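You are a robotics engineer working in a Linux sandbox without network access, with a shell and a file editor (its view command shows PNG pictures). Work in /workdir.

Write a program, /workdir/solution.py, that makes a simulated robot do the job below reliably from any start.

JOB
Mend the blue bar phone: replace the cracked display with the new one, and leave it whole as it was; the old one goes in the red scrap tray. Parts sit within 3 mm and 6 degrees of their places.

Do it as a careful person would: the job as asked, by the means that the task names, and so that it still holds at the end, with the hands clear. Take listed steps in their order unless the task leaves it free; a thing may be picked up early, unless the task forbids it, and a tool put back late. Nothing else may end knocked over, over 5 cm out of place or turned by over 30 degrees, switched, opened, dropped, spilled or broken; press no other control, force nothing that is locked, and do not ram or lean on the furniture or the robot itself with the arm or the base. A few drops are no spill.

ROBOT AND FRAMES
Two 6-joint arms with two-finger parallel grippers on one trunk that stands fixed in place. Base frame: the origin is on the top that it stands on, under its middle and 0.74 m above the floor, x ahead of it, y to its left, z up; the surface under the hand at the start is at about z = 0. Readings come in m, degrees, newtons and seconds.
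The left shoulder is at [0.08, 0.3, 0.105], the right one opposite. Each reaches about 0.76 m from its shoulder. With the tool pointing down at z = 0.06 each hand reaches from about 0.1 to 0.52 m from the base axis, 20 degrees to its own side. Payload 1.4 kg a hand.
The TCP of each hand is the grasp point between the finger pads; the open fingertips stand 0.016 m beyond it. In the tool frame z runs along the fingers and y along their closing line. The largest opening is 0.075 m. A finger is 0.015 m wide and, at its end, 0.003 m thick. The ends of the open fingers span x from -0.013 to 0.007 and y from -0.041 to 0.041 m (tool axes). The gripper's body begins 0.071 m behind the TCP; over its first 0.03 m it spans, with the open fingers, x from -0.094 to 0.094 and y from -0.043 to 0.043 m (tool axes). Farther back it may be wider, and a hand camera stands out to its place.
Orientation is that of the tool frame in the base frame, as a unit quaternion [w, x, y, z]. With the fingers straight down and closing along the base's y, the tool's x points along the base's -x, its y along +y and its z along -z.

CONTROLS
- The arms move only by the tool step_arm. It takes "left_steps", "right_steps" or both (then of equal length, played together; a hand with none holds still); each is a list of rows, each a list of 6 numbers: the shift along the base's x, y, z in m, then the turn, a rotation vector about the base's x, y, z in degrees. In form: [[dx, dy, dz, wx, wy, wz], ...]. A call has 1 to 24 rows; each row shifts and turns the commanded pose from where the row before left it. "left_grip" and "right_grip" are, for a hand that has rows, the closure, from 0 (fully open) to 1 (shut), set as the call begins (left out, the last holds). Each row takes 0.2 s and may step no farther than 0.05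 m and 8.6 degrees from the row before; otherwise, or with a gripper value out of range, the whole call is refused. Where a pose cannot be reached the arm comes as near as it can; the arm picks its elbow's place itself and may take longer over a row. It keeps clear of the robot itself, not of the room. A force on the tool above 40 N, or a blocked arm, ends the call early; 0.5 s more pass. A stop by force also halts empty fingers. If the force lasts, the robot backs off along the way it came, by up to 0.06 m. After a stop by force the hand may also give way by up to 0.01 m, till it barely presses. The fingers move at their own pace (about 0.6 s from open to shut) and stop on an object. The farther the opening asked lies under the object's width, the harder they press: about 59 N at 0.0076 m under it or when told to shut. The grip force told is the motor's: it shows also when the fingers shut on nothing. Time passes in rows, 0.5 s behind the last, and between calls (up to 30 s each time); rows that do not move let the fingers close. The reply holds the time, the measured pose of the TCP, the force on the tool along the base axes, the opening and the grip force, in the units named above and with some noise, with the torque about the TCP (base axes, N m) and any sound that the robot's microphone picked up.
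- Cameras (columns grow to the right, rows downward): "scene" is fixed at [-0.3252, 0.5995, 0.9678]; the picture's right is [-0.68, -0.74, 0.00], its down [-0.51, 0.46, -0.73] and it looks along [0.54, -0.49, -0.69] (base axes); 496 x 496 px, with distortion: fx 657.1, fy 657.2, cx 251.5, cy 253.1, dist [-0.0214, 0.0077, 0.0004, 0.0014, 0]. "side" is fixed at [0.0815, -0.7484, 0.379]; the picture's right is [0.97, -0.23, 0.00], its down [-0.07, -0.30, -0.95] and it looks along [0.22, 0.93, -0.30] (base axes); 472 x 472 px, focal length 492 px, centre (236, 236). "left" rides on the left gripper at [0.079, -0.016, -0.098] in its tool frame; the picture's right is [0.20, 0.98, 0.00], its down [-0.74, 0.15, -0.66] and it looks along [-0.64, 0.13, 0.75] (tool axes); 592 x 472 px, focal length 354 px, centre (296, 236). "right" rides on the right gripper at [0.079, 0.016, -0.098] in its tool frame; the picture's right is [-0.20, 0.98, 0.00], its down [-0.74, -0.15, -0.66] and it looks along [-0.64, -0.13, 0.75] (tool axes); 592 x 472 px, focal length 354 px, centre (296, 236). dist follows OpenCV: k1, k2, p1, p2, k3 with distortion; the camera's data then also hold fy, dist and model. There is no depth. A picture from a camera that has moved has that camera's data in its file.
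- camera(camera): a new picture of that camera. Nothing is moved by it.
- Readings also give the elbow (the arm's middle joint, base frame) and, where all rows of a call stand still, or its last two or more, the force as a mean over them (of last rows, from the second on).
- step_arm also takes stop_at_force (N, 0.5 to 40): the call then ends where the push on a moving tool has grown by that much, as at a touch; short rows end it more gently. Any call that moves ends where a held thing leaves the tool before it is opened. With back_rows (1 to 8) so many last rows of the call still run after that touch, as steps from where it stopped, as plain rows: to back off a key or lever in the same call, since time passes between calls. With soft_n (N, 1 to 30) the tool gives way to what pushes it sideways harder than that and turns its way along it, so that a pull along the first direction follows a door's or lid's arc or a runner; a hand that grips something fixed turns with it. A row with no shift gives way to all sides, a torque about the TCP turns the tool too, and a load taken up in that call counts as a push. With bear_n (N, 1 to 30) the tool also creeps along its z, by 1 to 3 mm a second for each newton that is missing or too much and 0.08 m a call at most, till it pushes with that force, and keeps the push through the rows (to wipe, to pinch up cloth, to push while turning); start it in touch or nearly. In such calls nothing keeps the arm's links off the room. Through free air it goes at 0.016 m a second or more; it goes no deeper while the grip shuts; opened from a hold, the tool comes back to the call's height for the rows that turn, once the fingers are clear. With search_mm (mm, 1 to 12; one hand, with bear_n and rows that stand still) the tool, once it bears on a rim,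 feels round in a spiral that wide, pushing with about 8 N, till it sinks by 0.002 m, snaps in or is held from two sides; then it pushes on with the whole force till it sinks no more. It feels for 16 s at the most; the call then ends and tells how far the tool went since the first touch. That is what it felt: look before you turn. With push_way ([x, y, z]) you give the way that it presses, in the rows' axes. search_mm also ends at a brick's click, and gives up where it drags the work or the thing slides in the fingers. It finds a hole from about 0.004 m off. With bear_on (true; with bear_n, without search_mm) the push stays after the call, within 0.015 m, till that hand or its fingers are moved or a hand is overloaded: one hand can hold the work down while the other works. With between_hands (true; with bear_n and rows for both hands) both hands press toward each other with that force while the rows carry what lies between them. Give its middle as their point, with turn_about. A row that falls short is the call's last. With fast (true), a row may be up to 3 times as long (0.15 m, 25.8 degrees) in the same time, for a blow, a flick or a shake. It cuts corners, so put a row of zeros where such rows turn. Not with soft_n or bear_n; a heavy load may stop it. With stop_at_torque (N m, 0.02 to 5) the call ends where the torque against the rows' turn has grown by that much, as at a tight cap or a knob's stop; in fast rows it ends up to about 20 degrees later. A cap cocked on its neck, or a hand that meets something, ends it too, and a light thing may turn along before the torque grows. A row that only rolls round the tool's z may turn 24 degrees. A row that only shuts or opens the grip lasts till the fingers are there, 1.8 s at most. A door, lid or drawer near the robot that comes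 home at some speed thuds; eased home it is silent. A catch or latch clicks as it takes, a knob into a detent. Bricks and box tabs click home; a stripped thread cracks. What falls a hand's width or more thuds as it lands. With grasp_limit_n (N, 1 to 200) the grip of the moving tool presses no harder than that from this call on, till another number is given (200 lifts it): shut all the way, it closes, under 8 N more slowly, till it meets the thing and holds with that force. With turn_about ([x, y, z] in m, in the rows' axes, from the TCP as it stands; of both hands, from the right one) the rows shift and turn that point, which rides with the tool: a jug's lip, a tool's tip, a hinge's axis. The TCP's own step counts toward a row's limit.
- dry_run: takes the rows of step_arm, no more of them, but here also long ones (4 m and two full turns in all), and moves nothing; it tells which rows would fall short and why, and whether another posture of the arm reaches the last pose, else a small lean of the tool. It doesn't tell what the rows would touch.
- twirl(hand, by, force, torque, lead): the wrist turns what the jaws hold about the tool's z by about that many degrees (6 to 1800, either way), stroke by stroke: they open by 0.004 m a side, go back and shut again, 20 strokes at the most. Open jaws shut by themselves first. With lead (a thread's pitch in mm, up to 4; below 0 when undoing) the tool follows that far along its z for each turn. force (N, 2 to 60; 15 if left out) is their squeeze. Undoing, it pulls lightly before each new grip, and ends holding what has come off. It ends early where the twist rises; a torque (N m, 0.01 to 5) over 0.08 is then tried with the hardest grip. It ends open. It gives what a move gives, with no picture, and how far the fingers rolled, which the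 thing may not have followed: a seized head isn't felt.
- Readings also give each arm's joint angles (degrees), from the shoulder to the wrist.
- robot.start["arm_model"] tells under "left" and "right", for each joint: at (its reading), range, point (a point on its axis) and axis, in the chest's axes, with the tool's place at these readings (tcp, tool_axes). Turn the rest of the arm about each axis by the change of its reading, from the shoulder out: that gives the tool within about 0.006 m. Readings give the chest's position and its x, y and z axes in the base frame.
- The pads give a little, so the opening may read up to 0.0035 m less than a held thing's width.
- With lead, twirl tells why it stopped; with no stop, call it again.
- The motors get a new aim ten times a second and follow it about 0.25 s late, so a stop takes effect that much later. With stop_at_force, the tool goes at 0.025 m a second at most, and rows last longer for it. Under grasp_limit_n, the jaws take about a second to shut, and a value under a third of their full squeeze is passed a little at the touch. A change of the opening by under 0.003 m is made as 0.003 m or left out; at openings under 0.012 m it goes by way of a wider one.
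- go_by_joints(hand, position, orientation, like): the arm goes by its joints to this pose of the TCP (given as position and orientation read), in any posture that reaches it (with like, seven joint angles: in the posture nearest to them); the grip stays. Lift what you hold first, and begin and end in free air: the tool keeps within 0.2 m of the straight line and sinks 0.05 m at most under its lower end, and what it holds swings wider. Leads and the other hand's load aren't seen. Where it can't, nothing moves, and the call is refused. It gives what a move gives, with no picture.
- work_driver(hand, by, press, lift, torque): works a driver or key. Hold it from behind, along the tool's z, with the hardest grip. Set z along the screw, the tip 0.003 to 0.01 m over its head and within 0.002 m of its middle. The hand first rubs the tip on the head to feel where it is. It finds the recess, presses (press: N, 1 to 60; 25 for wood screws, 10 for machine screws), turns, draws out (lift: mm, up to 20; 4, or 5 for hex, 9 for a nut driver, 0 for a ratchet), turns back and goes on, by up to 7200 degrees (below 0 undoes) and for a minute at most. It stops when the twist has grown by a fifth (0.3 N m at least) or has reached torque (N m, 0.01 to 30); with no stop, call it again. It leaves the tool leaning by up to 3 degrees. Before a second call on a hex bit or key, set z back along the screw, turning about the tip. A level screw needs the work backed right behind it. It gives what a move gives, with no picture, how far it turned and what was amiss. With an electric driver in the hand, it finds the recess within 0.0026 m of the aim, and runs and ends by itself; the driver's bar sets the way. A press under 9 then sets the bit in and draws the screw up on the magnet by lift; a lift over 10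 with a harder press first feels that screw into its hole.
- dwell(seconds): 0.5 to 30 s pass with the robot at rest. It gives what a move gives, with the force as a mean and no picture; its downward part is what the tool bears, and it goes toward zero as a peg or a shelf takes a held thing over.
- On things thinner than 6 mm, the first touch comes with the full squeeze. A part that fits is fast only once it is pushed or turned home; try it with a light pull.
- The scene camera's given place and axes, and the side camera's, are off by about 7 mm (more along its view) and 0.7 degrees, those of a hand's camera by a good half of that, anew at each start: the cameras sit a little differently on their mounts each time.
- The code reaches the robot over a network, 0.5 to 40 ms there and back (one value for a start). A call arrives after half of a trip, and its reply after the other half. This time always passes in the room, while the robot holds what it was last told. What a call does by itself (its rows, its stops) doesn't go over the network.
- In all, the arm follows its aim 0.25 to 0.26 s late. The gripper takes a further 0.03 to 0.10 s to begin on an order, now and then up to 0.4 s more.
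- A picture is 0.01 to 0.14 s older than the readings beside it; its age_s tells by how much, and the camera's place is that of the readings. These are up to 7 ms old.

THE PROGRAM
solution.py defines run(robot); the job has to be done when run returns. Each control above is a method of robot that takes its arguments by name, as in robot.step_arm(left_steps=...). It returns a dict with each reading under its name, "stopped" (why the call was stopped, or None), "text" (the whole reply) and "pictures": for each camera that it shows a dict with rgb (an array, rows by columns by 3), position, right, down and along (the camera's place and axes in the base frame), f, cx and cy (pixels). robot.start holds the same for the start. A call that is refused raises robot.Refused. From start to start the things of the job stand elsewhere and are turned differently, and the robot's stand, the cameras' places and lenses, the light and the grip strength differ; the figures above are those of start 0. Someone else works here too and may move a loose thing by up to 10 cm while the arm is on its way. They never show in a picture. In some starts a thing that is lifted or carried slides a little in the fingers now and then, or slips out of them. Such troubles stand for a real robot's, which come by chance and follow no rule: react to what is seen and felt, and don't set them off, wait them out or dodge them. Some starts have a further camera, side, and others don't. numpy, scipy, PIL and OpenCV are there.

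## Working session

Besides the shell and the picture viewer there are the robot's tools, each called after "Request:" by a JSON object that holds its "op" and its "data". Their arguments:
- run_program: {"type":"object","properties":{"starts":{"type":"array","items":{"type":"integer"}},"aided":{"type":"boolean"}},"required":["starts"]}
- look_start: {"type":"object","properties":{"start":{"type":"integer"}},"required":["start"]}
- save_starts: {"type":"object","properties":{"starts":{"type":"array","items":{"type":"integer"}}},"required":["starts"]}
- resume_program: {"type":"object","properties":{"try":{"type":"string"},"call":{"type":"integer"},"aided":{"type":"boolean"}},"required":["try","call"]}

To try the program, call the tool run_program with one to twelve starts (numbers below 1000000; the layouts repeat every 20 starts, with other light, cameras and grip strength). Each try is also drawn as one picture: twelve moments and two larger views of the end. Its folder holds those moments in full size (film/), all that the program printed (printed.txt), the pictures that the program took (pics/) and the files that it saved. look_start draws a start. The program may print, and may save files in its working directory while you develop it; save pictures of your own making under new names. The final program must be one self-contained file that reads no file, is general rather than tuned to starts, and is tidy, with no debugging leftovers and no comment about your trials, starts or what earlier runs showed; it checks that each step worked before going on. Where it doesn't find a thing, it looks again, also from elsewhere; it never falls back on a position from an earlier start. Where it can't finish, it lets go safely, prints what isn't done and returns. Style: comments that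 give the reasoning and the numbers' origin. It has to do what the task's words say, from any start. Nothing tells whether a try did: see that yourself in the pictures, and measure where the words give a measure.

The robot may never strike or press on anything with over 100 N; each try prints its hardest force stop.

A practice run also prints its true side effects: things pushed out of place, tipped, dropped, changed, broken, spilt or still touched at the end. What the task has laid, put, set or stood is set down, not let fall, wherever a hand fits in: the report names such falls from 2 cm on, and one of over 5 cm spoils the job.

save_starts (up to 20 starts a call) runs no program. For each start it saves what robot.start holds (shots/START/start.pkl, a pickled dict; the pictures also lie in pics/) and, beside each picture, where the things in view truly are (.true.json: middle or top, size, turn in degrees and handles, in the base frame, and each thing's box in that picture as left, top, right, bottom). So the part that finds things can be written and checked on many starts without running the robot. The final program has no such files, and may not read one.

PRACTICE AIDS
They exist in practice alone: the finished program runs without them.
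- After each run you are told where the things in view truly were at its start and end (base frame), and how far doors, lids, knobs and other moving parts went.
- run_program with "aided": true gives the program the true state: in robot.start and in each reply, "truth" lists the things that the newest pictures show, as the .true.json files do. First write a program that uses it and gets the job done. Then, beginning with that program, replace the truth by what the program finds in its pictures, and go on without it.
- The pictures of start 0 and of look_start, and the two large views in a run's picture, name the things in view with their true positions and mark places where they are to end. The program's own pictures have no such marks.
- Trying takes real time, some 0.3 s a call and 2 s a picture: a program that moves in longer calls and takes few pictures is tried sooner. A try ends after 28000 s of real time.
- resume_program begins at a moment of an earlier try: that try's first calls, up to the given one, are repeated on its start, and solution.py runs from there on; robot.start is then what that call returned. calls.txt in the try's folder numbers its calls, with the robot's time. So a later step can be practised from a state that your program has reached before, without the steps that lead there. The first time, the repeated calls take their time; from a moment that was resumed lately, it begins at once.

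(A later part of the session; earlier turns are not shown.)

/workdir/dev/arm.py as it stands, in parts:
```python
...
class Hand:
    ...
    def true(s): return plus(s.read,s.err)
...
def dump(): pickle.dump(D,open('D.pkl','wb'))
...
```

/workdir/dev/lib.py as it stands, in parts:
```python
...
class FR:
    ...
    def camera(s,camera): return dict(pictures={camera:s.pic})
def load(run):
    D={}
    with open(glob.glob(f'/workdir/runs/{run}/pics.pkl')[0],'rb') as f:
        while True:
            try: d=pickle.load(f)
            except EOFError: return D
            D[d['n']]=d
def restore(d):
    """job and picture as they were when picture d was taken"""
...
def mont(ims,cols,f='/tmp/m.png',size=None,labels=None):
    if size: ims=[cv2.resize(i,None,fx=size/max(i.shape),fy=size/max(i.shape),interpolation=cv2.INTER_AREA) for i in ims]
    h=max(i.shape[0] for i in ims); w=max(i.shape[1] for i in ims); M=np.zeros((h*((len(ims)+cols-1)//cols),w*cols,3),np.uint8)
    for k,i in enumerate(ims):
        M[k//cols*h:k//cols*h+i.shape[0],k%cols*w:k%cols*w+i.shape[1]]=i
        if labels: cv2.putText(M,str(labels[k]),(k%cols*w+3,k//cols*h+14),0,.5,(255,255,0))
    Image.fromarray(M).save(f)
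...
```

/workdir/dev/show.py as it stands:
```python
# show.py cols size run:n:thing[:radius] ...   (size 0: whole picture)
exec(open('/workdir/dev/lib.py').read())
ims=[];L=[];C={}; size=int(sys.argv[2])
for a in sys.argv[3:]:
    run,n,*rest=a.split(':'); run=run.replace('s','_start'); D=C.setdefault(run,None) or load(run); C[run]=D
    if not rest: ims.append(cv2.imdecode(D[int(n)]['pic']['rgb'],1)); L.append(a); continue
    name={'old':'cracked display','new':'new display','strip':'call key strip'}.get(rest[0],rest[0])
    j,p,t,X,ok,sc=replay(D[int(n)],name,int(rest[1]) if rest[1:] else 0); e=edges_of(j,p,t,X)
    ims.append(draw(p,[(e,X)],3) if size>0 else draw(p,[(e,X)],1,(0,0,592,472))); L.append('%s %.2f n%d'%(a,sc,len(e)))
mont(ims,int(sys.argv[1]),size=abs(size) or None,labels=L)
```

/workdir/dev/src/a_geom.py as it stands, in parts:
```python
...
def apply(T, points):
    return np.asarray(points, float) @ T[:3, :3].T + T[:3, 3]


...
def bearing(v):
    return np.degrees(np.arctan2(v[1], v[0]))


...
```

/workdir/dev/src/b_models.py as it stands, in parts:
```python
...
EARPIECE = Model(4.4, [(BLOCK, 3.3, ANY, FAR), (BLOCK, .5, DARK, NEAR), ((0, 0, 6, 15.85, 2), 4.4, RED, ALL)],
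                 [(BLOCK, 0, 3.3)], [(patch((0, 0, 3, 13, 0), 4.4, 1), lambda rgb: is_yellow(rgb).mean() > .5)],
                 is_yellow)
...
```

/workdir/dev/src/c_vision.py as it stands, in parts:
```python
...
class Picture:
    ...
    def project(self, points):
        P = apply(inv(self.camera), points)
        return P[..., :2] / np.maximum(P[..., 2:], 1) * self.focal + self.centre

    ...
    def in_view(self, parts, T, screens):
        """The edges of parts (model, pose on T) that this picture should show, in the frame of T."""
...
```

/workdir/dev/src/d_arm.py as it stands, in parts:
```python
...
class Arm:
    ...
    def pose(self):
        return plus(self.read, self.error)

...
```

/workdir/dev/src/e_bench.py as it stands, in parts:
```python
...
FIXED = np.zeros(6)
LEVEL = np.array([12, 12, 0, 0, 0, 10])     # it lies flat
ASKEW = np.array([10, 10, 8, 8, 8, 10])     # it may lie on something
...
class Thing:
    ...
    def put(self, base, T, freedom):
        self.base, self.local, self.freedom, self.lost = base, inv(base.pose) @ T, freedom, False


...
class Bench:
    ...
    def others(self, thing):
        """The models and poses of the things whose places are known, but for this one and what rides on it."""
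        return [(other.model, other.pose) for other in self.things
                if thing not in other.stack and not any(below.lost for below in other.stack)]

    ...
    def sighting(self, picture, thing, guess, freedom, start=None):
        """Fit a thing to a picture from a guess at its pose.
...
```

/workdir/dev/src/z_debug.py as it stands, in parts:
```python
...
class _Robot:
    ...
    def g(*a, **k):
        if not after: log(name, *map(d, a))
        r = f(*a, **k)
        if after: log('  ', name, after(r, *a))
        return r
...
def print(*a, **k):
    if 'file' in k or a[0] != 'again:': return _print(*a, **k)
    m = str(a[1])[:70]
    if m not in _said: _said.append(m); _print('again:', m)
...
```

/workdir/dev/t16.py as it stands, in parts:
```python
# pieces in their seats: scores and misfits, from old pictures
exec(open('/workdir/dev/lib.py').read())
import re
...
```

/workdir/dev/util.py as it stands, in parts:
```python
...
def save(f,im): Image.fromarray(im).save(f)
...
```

View /tmp/m.png

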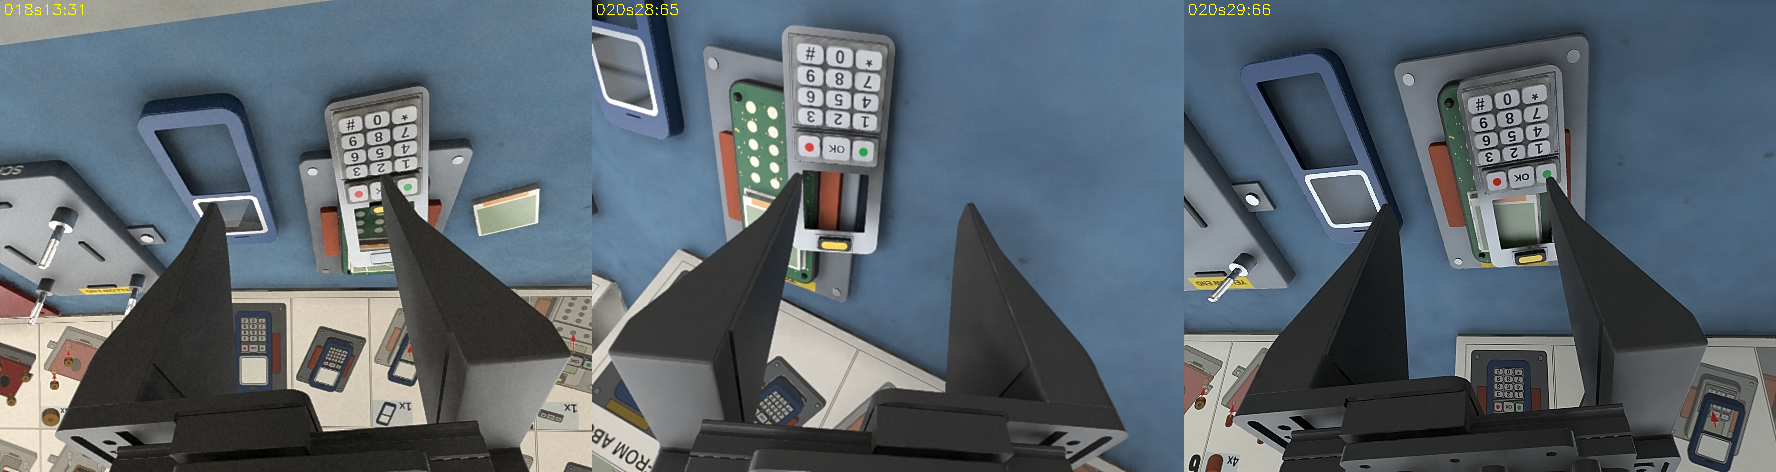

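```bash
cd /workdir; ls shots | tr '\n' ' '; ls shots/0 shots/0/pics; python3 -c "
import json,glob
d=json.load(open(glob.glob('shots/0/pics/*scene.true.json')[0]))
print(type(d)); 
for t in (d if isinstance(d,list) else d['things']): print({k:v for k,v in t.items() if k not in('box',)})
" | cut -c1-260; cat dev/mkexp.py; cat /tmp/exp.py | head -60
```

```text
0 1 10 11 12 13 14 15 16 17 18 19 2 3 4 5 6 7 8 9 shots/0:
pics
start.pkl

shots/0/pics:
000_left.json
000_left.png
000_left.true.json
000_right.json
000_right.png
000_right.true.json
000_scene.json
000_scene.png
000_scene.true.json
000_side.json
000_side.png
000_side.true.json
<class 'dict'>
{'name': 'new display', 'centre': [0.388, 0.01, 0.003], 'size': [0.04, 0.044, 0.006], 'yaw': 46.0, 'tilt': 0, 'foot_top_z': [0.0, 0.006]}
{'name': 'call key strip', 'centre': [0.35, -0.13, 0.026], 'size': [0.042, 0.015, 0.007], 'yaw': -90.0, 'tilt': 0, 'foot_top_z': [0.023, 0.029]}
{'name': 'number keypad', 'centre': [0.32, -0.13, 0.026], 'size': [0.042, 0.038, 0.007], 'yaw': -90.0, 'tilt': 0, 'foot_top_z': [0.023, 0.029]}
{'name': 'rear housing', 'centre': [0.356, -0.13, 0.014], 'size': [0.056, 0.126, 0.011], 'yaw': -90.0, 'tilt': 0, 'foot_top_z': [0.008, 0.019]}
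{'name': 'steel inner frame', 'centre': [0.356, -0.13, 0.02], 'size': [0.051, 0.118, 0.007], 'yaw': -90.0, 'tilt': 0, 'foot_top_z': [0.016, 0.024]}
{'name': 'blue front cover', 'centre': [0.356, -0.13, 0.023], 'size': [0.056, 0.126, 0.012], 'yaw': -90.0, 'tilt': 0, 'foot_top_z': [0.016, 0.029]}
{'name': 'cracked display', 'centre': [0.38, -0.13, 0.019], 'size': [0.04, 0.044, 0.006], 'yaw': -90.0, 'tilt': 0, 'foot_top_z': [0.016, 0.022]}
{'name': 'scrap tray', 'top': [0.218, 0.088, 0.004], 'size': [0.094, 0.069], 'yaw': -115.0}
{'name': 'gold phone body', 'centre': [0.296, -0.53, 0.004], 'size': [0.058, 0.122, 0.007], 'yaw': -90.0, 'tilt': 0, 'foot_top_z': [0.0, 0.007]}
{'name': 'red scrap tray', 'centre': [0.218, 0.088, 0.01], 'size': [0.1, 0.075, 0.02], 'yaw': -115.0, 'tilt': 0, 'foot_top_z': [0.0, 0.02]}
{'name': 'red pressure plate', 'centre': [0.451, -0.57, 0.017], 'size': [0.116, 0.128, 0.033], 'yaw': 0.0, 'tilt': 0, 'foot_top_z': [0.0, 0.033]}
{'name': 'screen press leaflet', 'centre': [0.619, -0.545, 0.133], 'size': [0.42, 0.193, 0.265], 'yaw': -90.0, 'tilt': 0, 'foot_top_z': [0.0, 0.265]}
{'name': 'bar phone leaflet', 'centre': [0.617, 0.025, 0.133], 'size': [0.42, 0.193, 0.265], 'yaw': -89.0, 'tilt': 0, 'foot_top_z': [0.0, 0.265]}
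{'name': 'new white screen', 'centre': [0.296, -0.62, 0.015], 'size': [0.055, 0.119, 0.003], 'yaw': -90.0, 'tilt': 0, 'foot_top_z': [0.013, 0.016]}
{'name': 'screen rest', 'centre': [0.296, -0.62, 0.007], 'size': [0.04, 0.11, 0.013], 'yaw': -90.0, 'tilt': 0, 'foot_top_z': [0.0, 0.013]}
import json,glob,numpy as np
L={}
for n in range(20):
    T={}
    for f in glob.glob(f'/workdir/shots/{n}/**/*.true.json',recursive=True):
        d=json.load(open(f)); d=d if isinstance(d,list) else d.get('things',d)
        for t in d:
            if 'centre' in t: T[t['name']]=t
    try: L[n]=[[T[k]['centre'][0]*1e3,T[k]['centre'][1]*1e3,T[k]['yaw']+90] for k in('rear housing','new display','red scrap tray')]
    except KeyError as e: print(n,'lacks',e)
open('/workdir/solution.py','a').write('\nLAY = {k: np.array(v) for k, v in %r.items()}\n'%L)

def run(robot):
    import pickle, json, glob, time
    j = Job(robot); rng = np.random.default_rng(0); f = open('plans.txt', 'w')
    for a in j.arms: j.park(a)
    N = [0]; dr = robot.dry_run
    class R:
        start = robot.start
        def dry_run(s, **k): N[0] += 1; return dr(**k)
    tp = lambda T: '(%.0f %.0f y%.0f t%.0f)' % (*T[:2, 3], wrap(bearing(T[:3, 1]) - 90), np.degrees(np.arccos(min(1, abs(T[2, 2])))))
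    for n, L in LAY.items():
        k = Job(R()); k.arms = j.arms; k.out = set(); k.clutter[:] = 0
        for t, p in zip((k.phone, k.new, k.tray), L): t.put(k.table, pose(*(p[:2] + rng.normal(0, 4, 2)), 0, p[2] + rng.normal(0, 2)), LEVEL)
        k.phone.freedom = FIXED; s = ''; t0 = time.process_time(); N[0] = 0
        for _ in range(12):
            if not k.to_do(): break
            part, dest = k.to_do()[0]
            try: hold, place = k.plan(part, dest)
            except Failure as e: s += ' FAIL ' + part.name; break
            s += ' | %s %s%s>%s%s' % (part.name[:3], hold.arm.side[0], tp(hold.grasp)[tp(hold.grasp).index('y'):-1], place.support.name[:3], tp(place.pose) if place.support is not k.phone else '')
            if place.support is k.phone: part.put(k.phone, place.pose, FIXED)
            else: part.put(k.table, place.pose, LEVEL)
        print(n, 'cpu %.0f dry %d' % (time.process_time() - t0, N[0]), s, file=f, flush=True)
```

```bash
cd /workdir/dev; cat > lay.py <<'E'
import json,glob,numpy as np,cv2
from PIL import Image
ims=[]
for n in range(20):
    T={}
    for f in glob.glob(f'/workdir/shots/{n}/**/*.true.json',recursive=True):
        d=json.load(open(f)); d=d if isinstance(d,list) else d.get('things',d)
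        for t in d:
            if 'centre' in t: T[t['name']]=t
    s=.42; im=np.full((int(620*s),int(1000*s),3),255,np.uint8)
    P=lambda x,y:(int((500-y)*s),int((560-x)*s))
    def box(x,y,a,b,yaw,c):
        R=np.array([[np.cos(np.radians(yaw)),-np.sin(np.radians(yaw))],[np.sin(np.radians(yaw)),np.cos(np.radians(yaw))]])
        pts=np.array([P(*(np.array([x,y])+R@[u*a/2,v*b/2])) for u,v in((1,1),(1,-1),(-1,-1),(-1,1))]); cv2.fillPoly(im,[pts],c)
    for k,t in T.items():
        x,y=np.array(t['centre'][:2])*1e3; a,b=np.array(t['size'][:2])*1e3
        if k=='rear housing': box(x,y,99.6,149,t['yaw'],(120,120,120)); box(x,y,a,b,t['yaw'],(0,0,255))
        elif k=='new display': box(x,y,a,b,t['yaw'],(0,180,0))
        elif k=='red scrap tray': box(x,y,a,b,t['yaw'],(255,0,0))
        elif t['foot_top_z'][0]<.002: box(x,y,a,b,t['yaw'],(200,190,150))
    for x,y,r in((0,0,52),(60,300,45),(60,-300,45)): cv2.circle(im,P(x,y),int(r*s),(0,0,0),-1)
    cv2.rectangle(im,(0,0),(im.shape[1]-1,im.shape[0]-1),(0,0,0)); cv2.putText(im,str(n),(5,20),0,.7,(0,0,0),2); ims.append(im)
Image.fromarray(np.vstack([np.hstack(ims[i:i+4]) for i in range(0,20,4)])).save('/tmp/m.png')
E
python3 lay.py
```

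```text
(no output)
```

View /tmp/m.png

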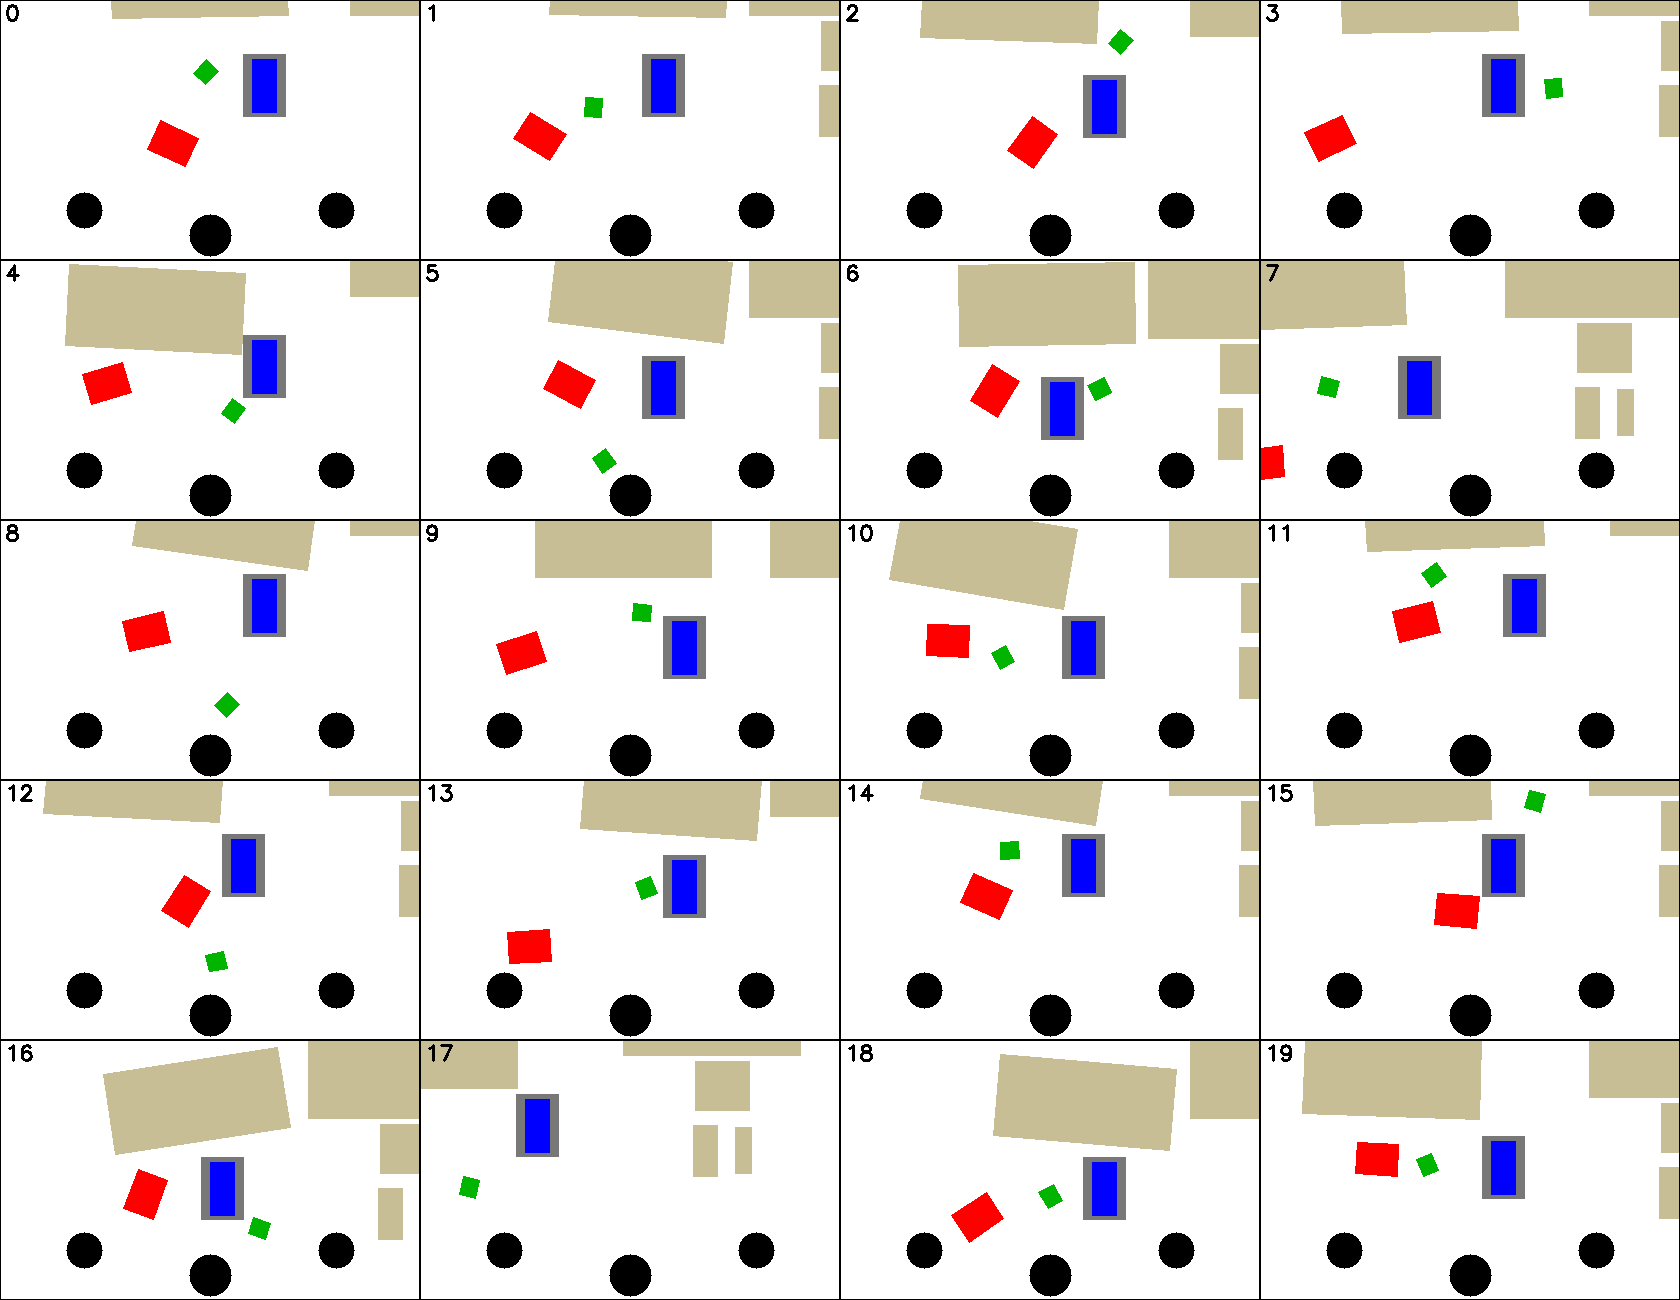

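```bash
cd /workdir/runs; grep -v "reaches\|route str\|would fall\|nudge" 026_start19/log.txt | sed -n '/INJECT/,$p' | grep -n "earpi\|MISHAP\|grip \[0" | cut -c1-175 | sed -n '1,75p'; cd ../dev; python3 show.py 3 500 026s19:38:earpiece 026s19:37:strip 026s19:66:strip
```

```text
2: 106   195 MISHAP the right arm: injected: the held thing left the tool
20: 133   262    grip [0.0 45.0] -> 50.2 at (234 -76 37.9 y7 t5.0)
40: 157   287 check  earpiece
42: 160   290    #38 see earpiec ok 0.66/0.63/25 (253 22 12.3 y7 t3.0) derr [-0.0 0.0 -0.0 0.0 0.0 0.0] true(256 32 6 y10 t0)
43: 160   290    misfit earpiec [2.07 6.37] [-0.31 -2.05 5.85 -2.97 -0.19 -0.13] TRUE rel [-1.1 0.3 -1.0] tilt 0 z [0.006, 0.011]
44: 160   290    judge earpiece table TRUE rel [-1.1 0.3 -1.0] tilt 0 z [0.006, 0.011]
65: 185   316    grip [0.0 15.0] -> 41.3 at (201 29 25.2 y6 t2.9)
124: 312   408 MISHAP the call key strip does not go in
182: 437   497 MISHAP the call key strip does not go in
240: 573   597 MISHAP the call key strip does not go in
261: 628   649    grip [0.0 15.0] -> 41.0 at (213 87 18.7 y10 t0.3)
298: 672   702    grip [0.0 15.0] -> 44.0 at (204 23 24.9 y7 t0.9)
300: 673   704 MISHAP the fingers missed the call key strip
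321: 698   736    grip [0.0 15.0] -> 41.3 at (203 13 25.3 y-174 t0.8)
362: 746   782    grip [0.0 15.0] -> 50.2 at (204 18 23.9 y-175 t6.3)
364: 747   784 MISHAP the fingers missed the call key strip
386: 771   815    grip [0.0 15.0] -> 44.0 at (210 28 24.9 y6 t8.2)
388: 772   817 MISHAP the fingers missed the call key strip
401: 785   832    grip [0.0 15.0] -> 41.0 at (206 24 25.8 y6 t6.0)
458: 883   934    grip [0.0 15.0] -> 39.4 at (207 17 27.5 y4 t9.2)
479: 939   963 MISHAP the right arm: stopped in row 1 (right hand): the held thing left the tool; the commanded pose is now the measured one
510: 978  1024    grip [0.0 15.0] -> 41.0 at (206 39 28.1 y8 t5.8)
531:1024  1060 MISHAP the left arm: stopped in row 1 (left hand): the held thing left the tool; the commanded pose is now the measured one
564:1062  1132    grip [0.0 15.0] -> 41.0 at (200 39 27.1 y7 t4.1)
596:1117  1178 pick  left earpiece (0 0 18.0 y-90 t0.0)
599:1120  1183    #166 see earpiec ok 1.00/0.19/2 (263 45 7.7 y7 t3.6) derr [-0.0 -0.0 0.0 -0.0 0.0 -0.0] true(254 42 6 y9 t0)
600:1120  1183 MISHAP the earpiece has moved
602:1122  1183 pick  left earpiece (0 0 18.0 y-90 t0.0)
605:1125  1186    #167 see earpiec ok 1.00/0.00/1 (263 45 8.3 y6 t5.3) derr [0.0 -0.0 -0.0 0.0 0.0 0.0] true(254 42 6 y9 t0)
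608:1128  1189    #168 see earpiec ok 0.95/0.00/1 (264 42 3.3 y6 t1.9) derr [0.0 0.0 0.0 0.0 -0.0 0.0] true(254 42 6 y9 t0)
612:1132  1192    #169 see earpiec ok 0.84/0.47/22 (265 40 1.2 y6 t2.3) derr [-0.0 0.0 0.0 -0.0 -0.0 -0.0] true(254 42 6 y9 t0)
616:1139  1198    #170 see earpiec NO 0.00/0.00/13 (265 40 1.2 y6 t2.3) derr [0.0 0.0 0.0 0.0 0.0 0.0] true(254 42 6 y9 t0)
617:1139  1198 MISHAP the earpiece is not where it was
618:1139  1198 inspect  earpiece (265 40 1.2 y6 t2.3) 140.0 3.0
621:1143  1204    #171 see earpiec ok 0.95/0.00/6 (260 45 5.7 y6 t2.7) derr [0.0 0.0 -0.0 0.0 -0.0 0.0] true(254 42 6 y9 t0)
623:1145  1204 pick  left earpiece (-0 0 18.0 y0 t0.0)
626:1149  1213    #172 see earpiec ok 0.83/0.83/38 (258 49 11.4 y9 t5.2) derr [0.0 -0.0 0.1 -0.0 -0.0 -0.0] true(254 42 6 y9 t0)
629:1152  1217    #173 see earpiec ok 0.90/0.87/19 (263 51 3.8 y10 t3.6) derr [-0.0 -0.0 0.0 -0.0 0.0 -0.0] true(254 42 6 y9 t0)
633:1157  1222    #174 see earpiec ok 0.94/0.80/22 (267 53 -1.5 y10 t8.3) derr [-0.0 -0.0 0.0 -0.0 0.0 0.0] true(254 42 6 y9 t0)
637:1161  1225    #175 see earpiec NO 0.00/0.00/13 (267 53 -1.5 y10 t8.3) derr [0.0 0.0 0.0 0.0 0.0 0.0] true(254 42 6 y9 t0)
638:1161  1225 MISHAP the earpiece is not where it was
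639:1161  1225 inspect  earpiece (267 53 -1.5 y10 t8.3) 140.0 3.0
642:1166  1234    #176 see earpiec ok 0.98/0.00/6 (262 46 5.7 y7 t3.0) derr [0.0 0.0 -0.0 0.0 0.0 0.0] true(254 42 6 y9 t0)
644:1168  1234 pick  right earpiece (-0 -0 18.0 y90 t0.0)
648:1175  1256    #177 see earpiec ok 1.00/0.05/2 (253 36 2.5 y6 t2.9) derr [0.0 -0.0 0.0 0.0 -0.0 0.0] true(254 42 6 y9 t0)
651:1178  1260    #178 see earpiec ok 0.80/0.76/25 (251 37 4.1 y5 t4.0) derr [-0.0 0.0 0.0 0.0 0.0 0.0] true(254 42 6 y9 t0)
655:1185  1265    #179 see earpiec ok 0.71/0.61/22 (249 37 5.2 y6 t1.9) derr [0.0 -0.0 -0.0 -0.0 -0.0 -0.0] true(254 42 6 y9 t0)
659:1190  1270    #180 see earpiec ok 0.68/0.65/22 (251 35 6.0 y4 t3.6) derr [-0.0 0.0 0.0 0.0 0.0 0.0] true(254 42 6 y9 t0)
663:1197  1275    #181 see earpiec ok 0.75/0.74/19 (250 36 4.1 y6 t9.8) derr [0.0 0.0 0.0 0.0 -0.0 -0.0] true(254 42 6 y9 t0)
664:1198  1278    grip [0.0 15.0] -> 7.0 at (252 38 25.1 y94 t2.8)
665:1200  1280    #182 see earpiec ok 0.72/0.57/19 in hand [-2.7 1.8 -17.0 -1.4 6.4 -92.1]
667:1201  1280 insert  right earpiece
670:1203  1281    #183 see earpiec ok 0.76/0.52/22 in hand [-1.1 1.4 -19.1 0.3 5.4 -92.9]
672:1205  1284    #184 see earpiec ok 0.68/0.46/22 in hand [-1.1 1.5 -19.3 -0.2 6.6 -93.0]
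676:1214  1290    #185 see earpiec ok 0.76/0.46/25 in hand [-1.5 1.6 -18.8 -0.3 6.4 -93.4]
677:1214  1290    misfit earpiec [1.50 1.54] [-0.48 -1.48 1.46 -0.29 -0.37 -0.25] TRUE rel [0.4 -0.3 3.0] tilt 10 z [0.006, 0.014]
681:1227  1301    #186 see earpiec ok 0.68/0.38/25 in hand [-1.6 1.6 -18.6 -0.1 7.4 -94.5]
682:1227  1301    misfit earpiec [0.65 1.90] [0.04 0.55 1.84 -0.16 0.49 -1.44] TRUE rel [1.7 0.6 3.0] tilt 11 z [0.006, 0.014]
686:1238  1310    #187 see earpiec NO 0.49/0.38/25 in hand [-1.6 1.6 -18.6 -0.1 7.4 -94.5]
687:1238  1310 MISHAP the earpiece is not where it was
689:1239  1310 insert  right earpiece
692:1241  1312    #188 see earpiec ok 0.68/0.46/25 in hand [-2.2 1.7 -18.1 1.3 5.9 -93.8]
694:1243  1314    #189 see earpiec NO 0.65/0.46/25 in hand [-2.2 1.7 -18.1 1.3 5.9 -93.8]
695:1243  1314 MISHAP the earpiece is not where it was
697:1244  1314 insert  right earpiece
700:1246  1316    #190 see earpiec ok 0.72/0.35/22 in hand [-2.0 1.7 -18.0 0.2 7.6 -93.6]
702:1248  1318    #191 see earpiec ok 0.76/0.39/25 in hand [-1.8 1.7 -18.2 0.4 7.9 -94.3]
706:1259  1327    #192 see earpiec ok 0.68/0.00/13 in hand [-1.9 1.7 -18.2 0.7 8.3 -94.4]
707:1259  1327    misfit earpiec [0.95 2.42] [0.46 0.95 2.36 0.24 0.17 -0.10] TRUE rel [1.8 1.6 4.0] tilt 11 z [0.006, 0.015]
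711:1272  1337    #193 see earpiec ok 0.68/0.38/25 in hand [-2.0 1.9 -17.9 1.4 8.2 -93.2]
712:1272  1337    misfit earpiec [0.73 2.77] [0.52 -0.17 2.64 0.62 0.23 1.23] TRUE rel [1.7 0.6 4.0] tilt 12 z [0.006, 0.015]
716:1284  1346    #194 see earpiec NO 0.65/0.38/25 in hand [-2.0 1.9 -17.9 1.4 8.2 -93.2]
717:1284  1346 MISHAP the earpiece is not where it was
719:1307  1346 lay  right earpiece table (151 -31 0.0 y6 t0.0)
721:1309  1352    #195 see earpiec ok 0.72/0.49/25 in hand [-2.1 1.9 -17.6 2.1 8.4 -93.9]
```

View /tmp/m.png

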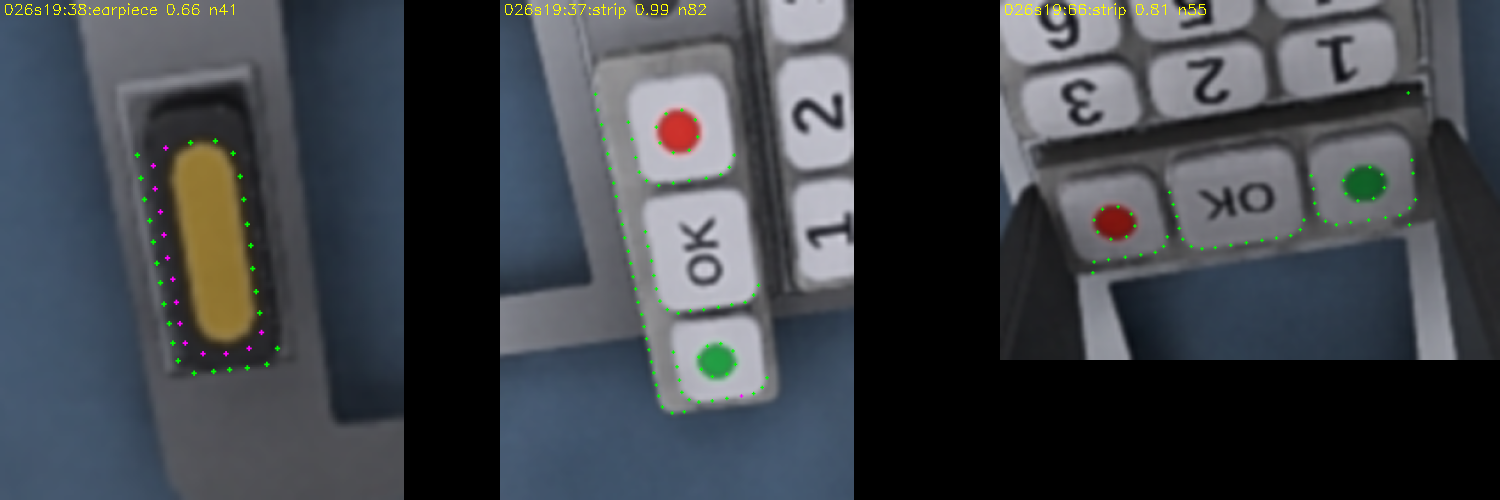

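```bash
cd /workdir/dev; cat t16.py | head -40; cat > t21.py <<'E'
exec(open('/workdir/dev/lib.py').read())
# earpiece crops, pose taken from the frame's fit with pieces seated
out=[];ims=[];L=[]
for run in ('025_start12','025_start13','025_start14','025_start28','026_start19','023_start29','021_start10','021_start27'):
    D=load(run)
    for n,d in D.items():
        if d['side']=='scene': continue
        st=d['state']; 
        if st['frame'][3] or st['cover'][1]=='phone' or st['earpiece'][1]!='frame' or st['phone'][3]: continue
        if run=='026_start19' and n>38: continue
        j,p,B=restore(d); B['earpiece'].put(B['frame'],B['earpiece'].target,FIXED)
        fr=B['frame']
        if np.linalg.norm(fr.pose[:3,3]-p.camera[:3,3])>220: continue
        s=j.sighting(p,fr,fr.pose,fr.freedom if fr.freedom is not FIXED else LEVEL)
        if s.score<.9: continue
        T=s.seen@B['earpiece'].seat
        e=p.in_view([(EARPIECE,I)],T,j.others(B['earpiece'])[:0])
        if len(e)<35: continue
        eye=apply(inv(T),p.camera[:3,3]); out.append((run,n,p,T,eye))
pickle.dump([(r,n,p.rgb,p.camera,p.focal,p.centre,T,eye) for r,n,p,T,eye in out],open('/tmp/ear.pkl','wb'))
print(len(out))
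out.sort(key=lambda o:(round(bearing(o[4])/45),o[4][2]/norm(o[4])))
for r,n,p,T,eye in out[::max(1,len(out)//24)][:24]:
    c=p.project(apply(T,[0,0,3])).astype(int); im=cv2.getRectSubPix(p.rgb,(80,80),tuple(map(float,c))).clip(0,255).astype(np.uint8)
    ims.append(cv2.resize(im,None,fx=3.5,fy=3.5,interpolation=cv2.INTER_CUBIC)); L.append('%s:%d b%d e%d d%d'%(r[-2:],n,bearing(eye),np.degrees(np.arcsin(eye[2]/norm(eye))),norm(eye)))
mont(ims,6,labels=L)
E
python3 t21.py
```

```text
# pieces in their seats: scores and misfits, from old pictures
exec(open('/workdir/dev/lib.py').read())
import re
R={}; FS=[]
for r in sorted(glob.glob('/workdir/runs/018_start*')+glob.glob('/workdir/runs/020_start2[16]')):
    run=r.split('/')[-1]
    if run=='018_start13': continue
    D=load(run); k=0
    for l in open(r+'/log.txt'):
        m=re.search(r'#(\d+) see frame ok (\S{4})',l)
        if m and k<7:
            k+=1; d=D[int(m[1])]; j,p,B=restore(d); ok=j.see(p,j.frame); X=j.frame.pose
            FS.append((float(m[2]),j.sighting(p,j.frame,X,j.frame.freedom).score))
            for q in j.pieces:
                q.freedom=ASKEW; s=j.sighting(p,q,q.pose,ASKEW); R.setdefault(q.name,[]).append([s.score,*offset(s.seen,q.target)]); q.freedom=FIXED
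np.set_printoptions(precision=2)
print('frame old/new',np.mean(FS,0),np.min(FS,0))
for k,v in R.items(): v=np.array(v); v=v[v[:,0]>0]; print(k,len(v),'med',np.median(v,0),'sd',1.5*np.median(abs(v-np.median(v,0)),0),'score pct',np.percentile(v[:,0],[3,10,25]))
132
```

View /tmp/m.png

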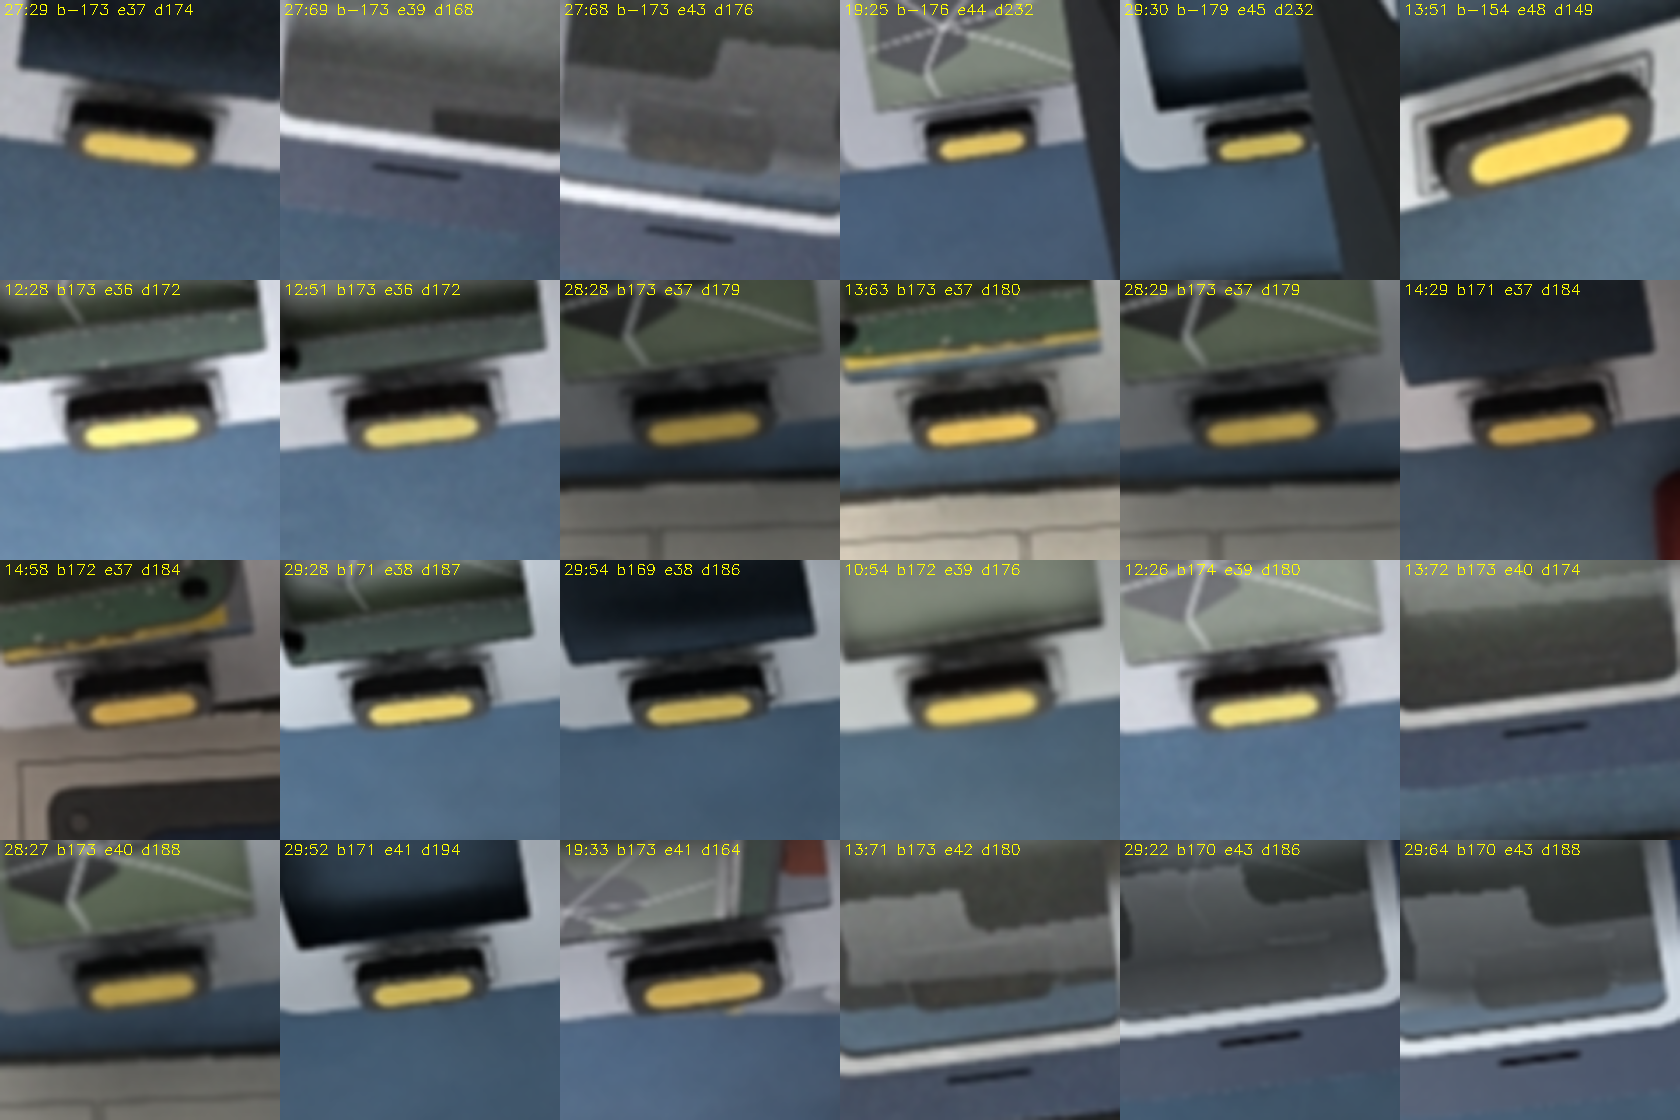

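```bash
cd /workdir/dev; cat > t22.py <<'E'
exec(open('/workdir/dev/lib.py').read())
out=[]
for run in ('025_start12','025_start13','025_start14','025_start28','026_start19','023_start29','021_start10','021_start27','023_start28','020_start29','020_start28'):
    D=load(run)
    for n,d in D.items():
        if d['side']=='scene': continue
        st=d['state']; tr=d['truth']
        if st['frame'][3] or st['phone'][3] or 'earpiece' not in tr: continue
        if norm(st['cover'][0][:2,3]-st['frame'][0][:2,3])<70: continue
        a,b=tr['earpiece'],tr['steel inner frame']
        if a['tilt']!=b['tilt'] or abs(norm(np.subtract(a['centre'],b['centre'])[:2])-.052)>.002: continue
        if run=='026_start19' and n>180: continue
        j,p,B=restore(d); B['earpiece'].put(B['frame'],B['earpiece'].target,ASKEW)
        fr=B['frame']
        if np.linalg.norm(fr.pose[:3,3]-p.camera[:3,3])>200: continue
        s=j.sighting(p,fr,fr.pose,fr.freedom if fr.freedom is not FIXED else LEVEL)
        if s.score<.88: continue
        T=s.seen@B['earpiece'].seat
        e=p.in_view([(EARPIECE,I)],T,[])
        if len(e)<30: continue
        eye=apply(inv(T),p.camera[:3,3]); out.append((run,n,p,T,eye))
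for o in out: o[2].arm=None
key=lambda o:(round(bearing(o[4])/15),round(np.degrees(np.arcsin(o[4][2]/norm(o[4])))/6))
G={}
for o in out: G.setdefault(key(o),[]).append(o)
sel=[o for g in G.values() for o in g[::max(1,len(g)//3)][:3]]
pickle.dump([(r,n,dict(rgb=p.rgb,camera=p.camera,focal=p.focal,centre=p.centre,mask=p.mask),T,eye) for r,n,p,T,eye in sel],open('/tmp/ear.pkl','wb'))
print(len(out),len(sel)); ims=[];L=[]
for r,n,p,T,eye in sel[:35]:
    c=p.project(apply(T,[0,0,3])).astype(int); im=cv2.getRectSubPix(p.rgb,(80,80),tuple(map(float,c))).clip(0,255).astype(np.uint8)
    ims.append(cv2.resize(im,None,fx=3,fy=3,interpolation=cv2.INTER_CUBIC)); L.append('%s:%d b%d e%d d%d'%(r[-2:],n,bearing(eye),np.degrees(np.arcsin(eye[2]/norm(eye))),norm(eye)))
mont(ims,7,labels=L)
E
python3 t22.py
```

```text
206 56
```

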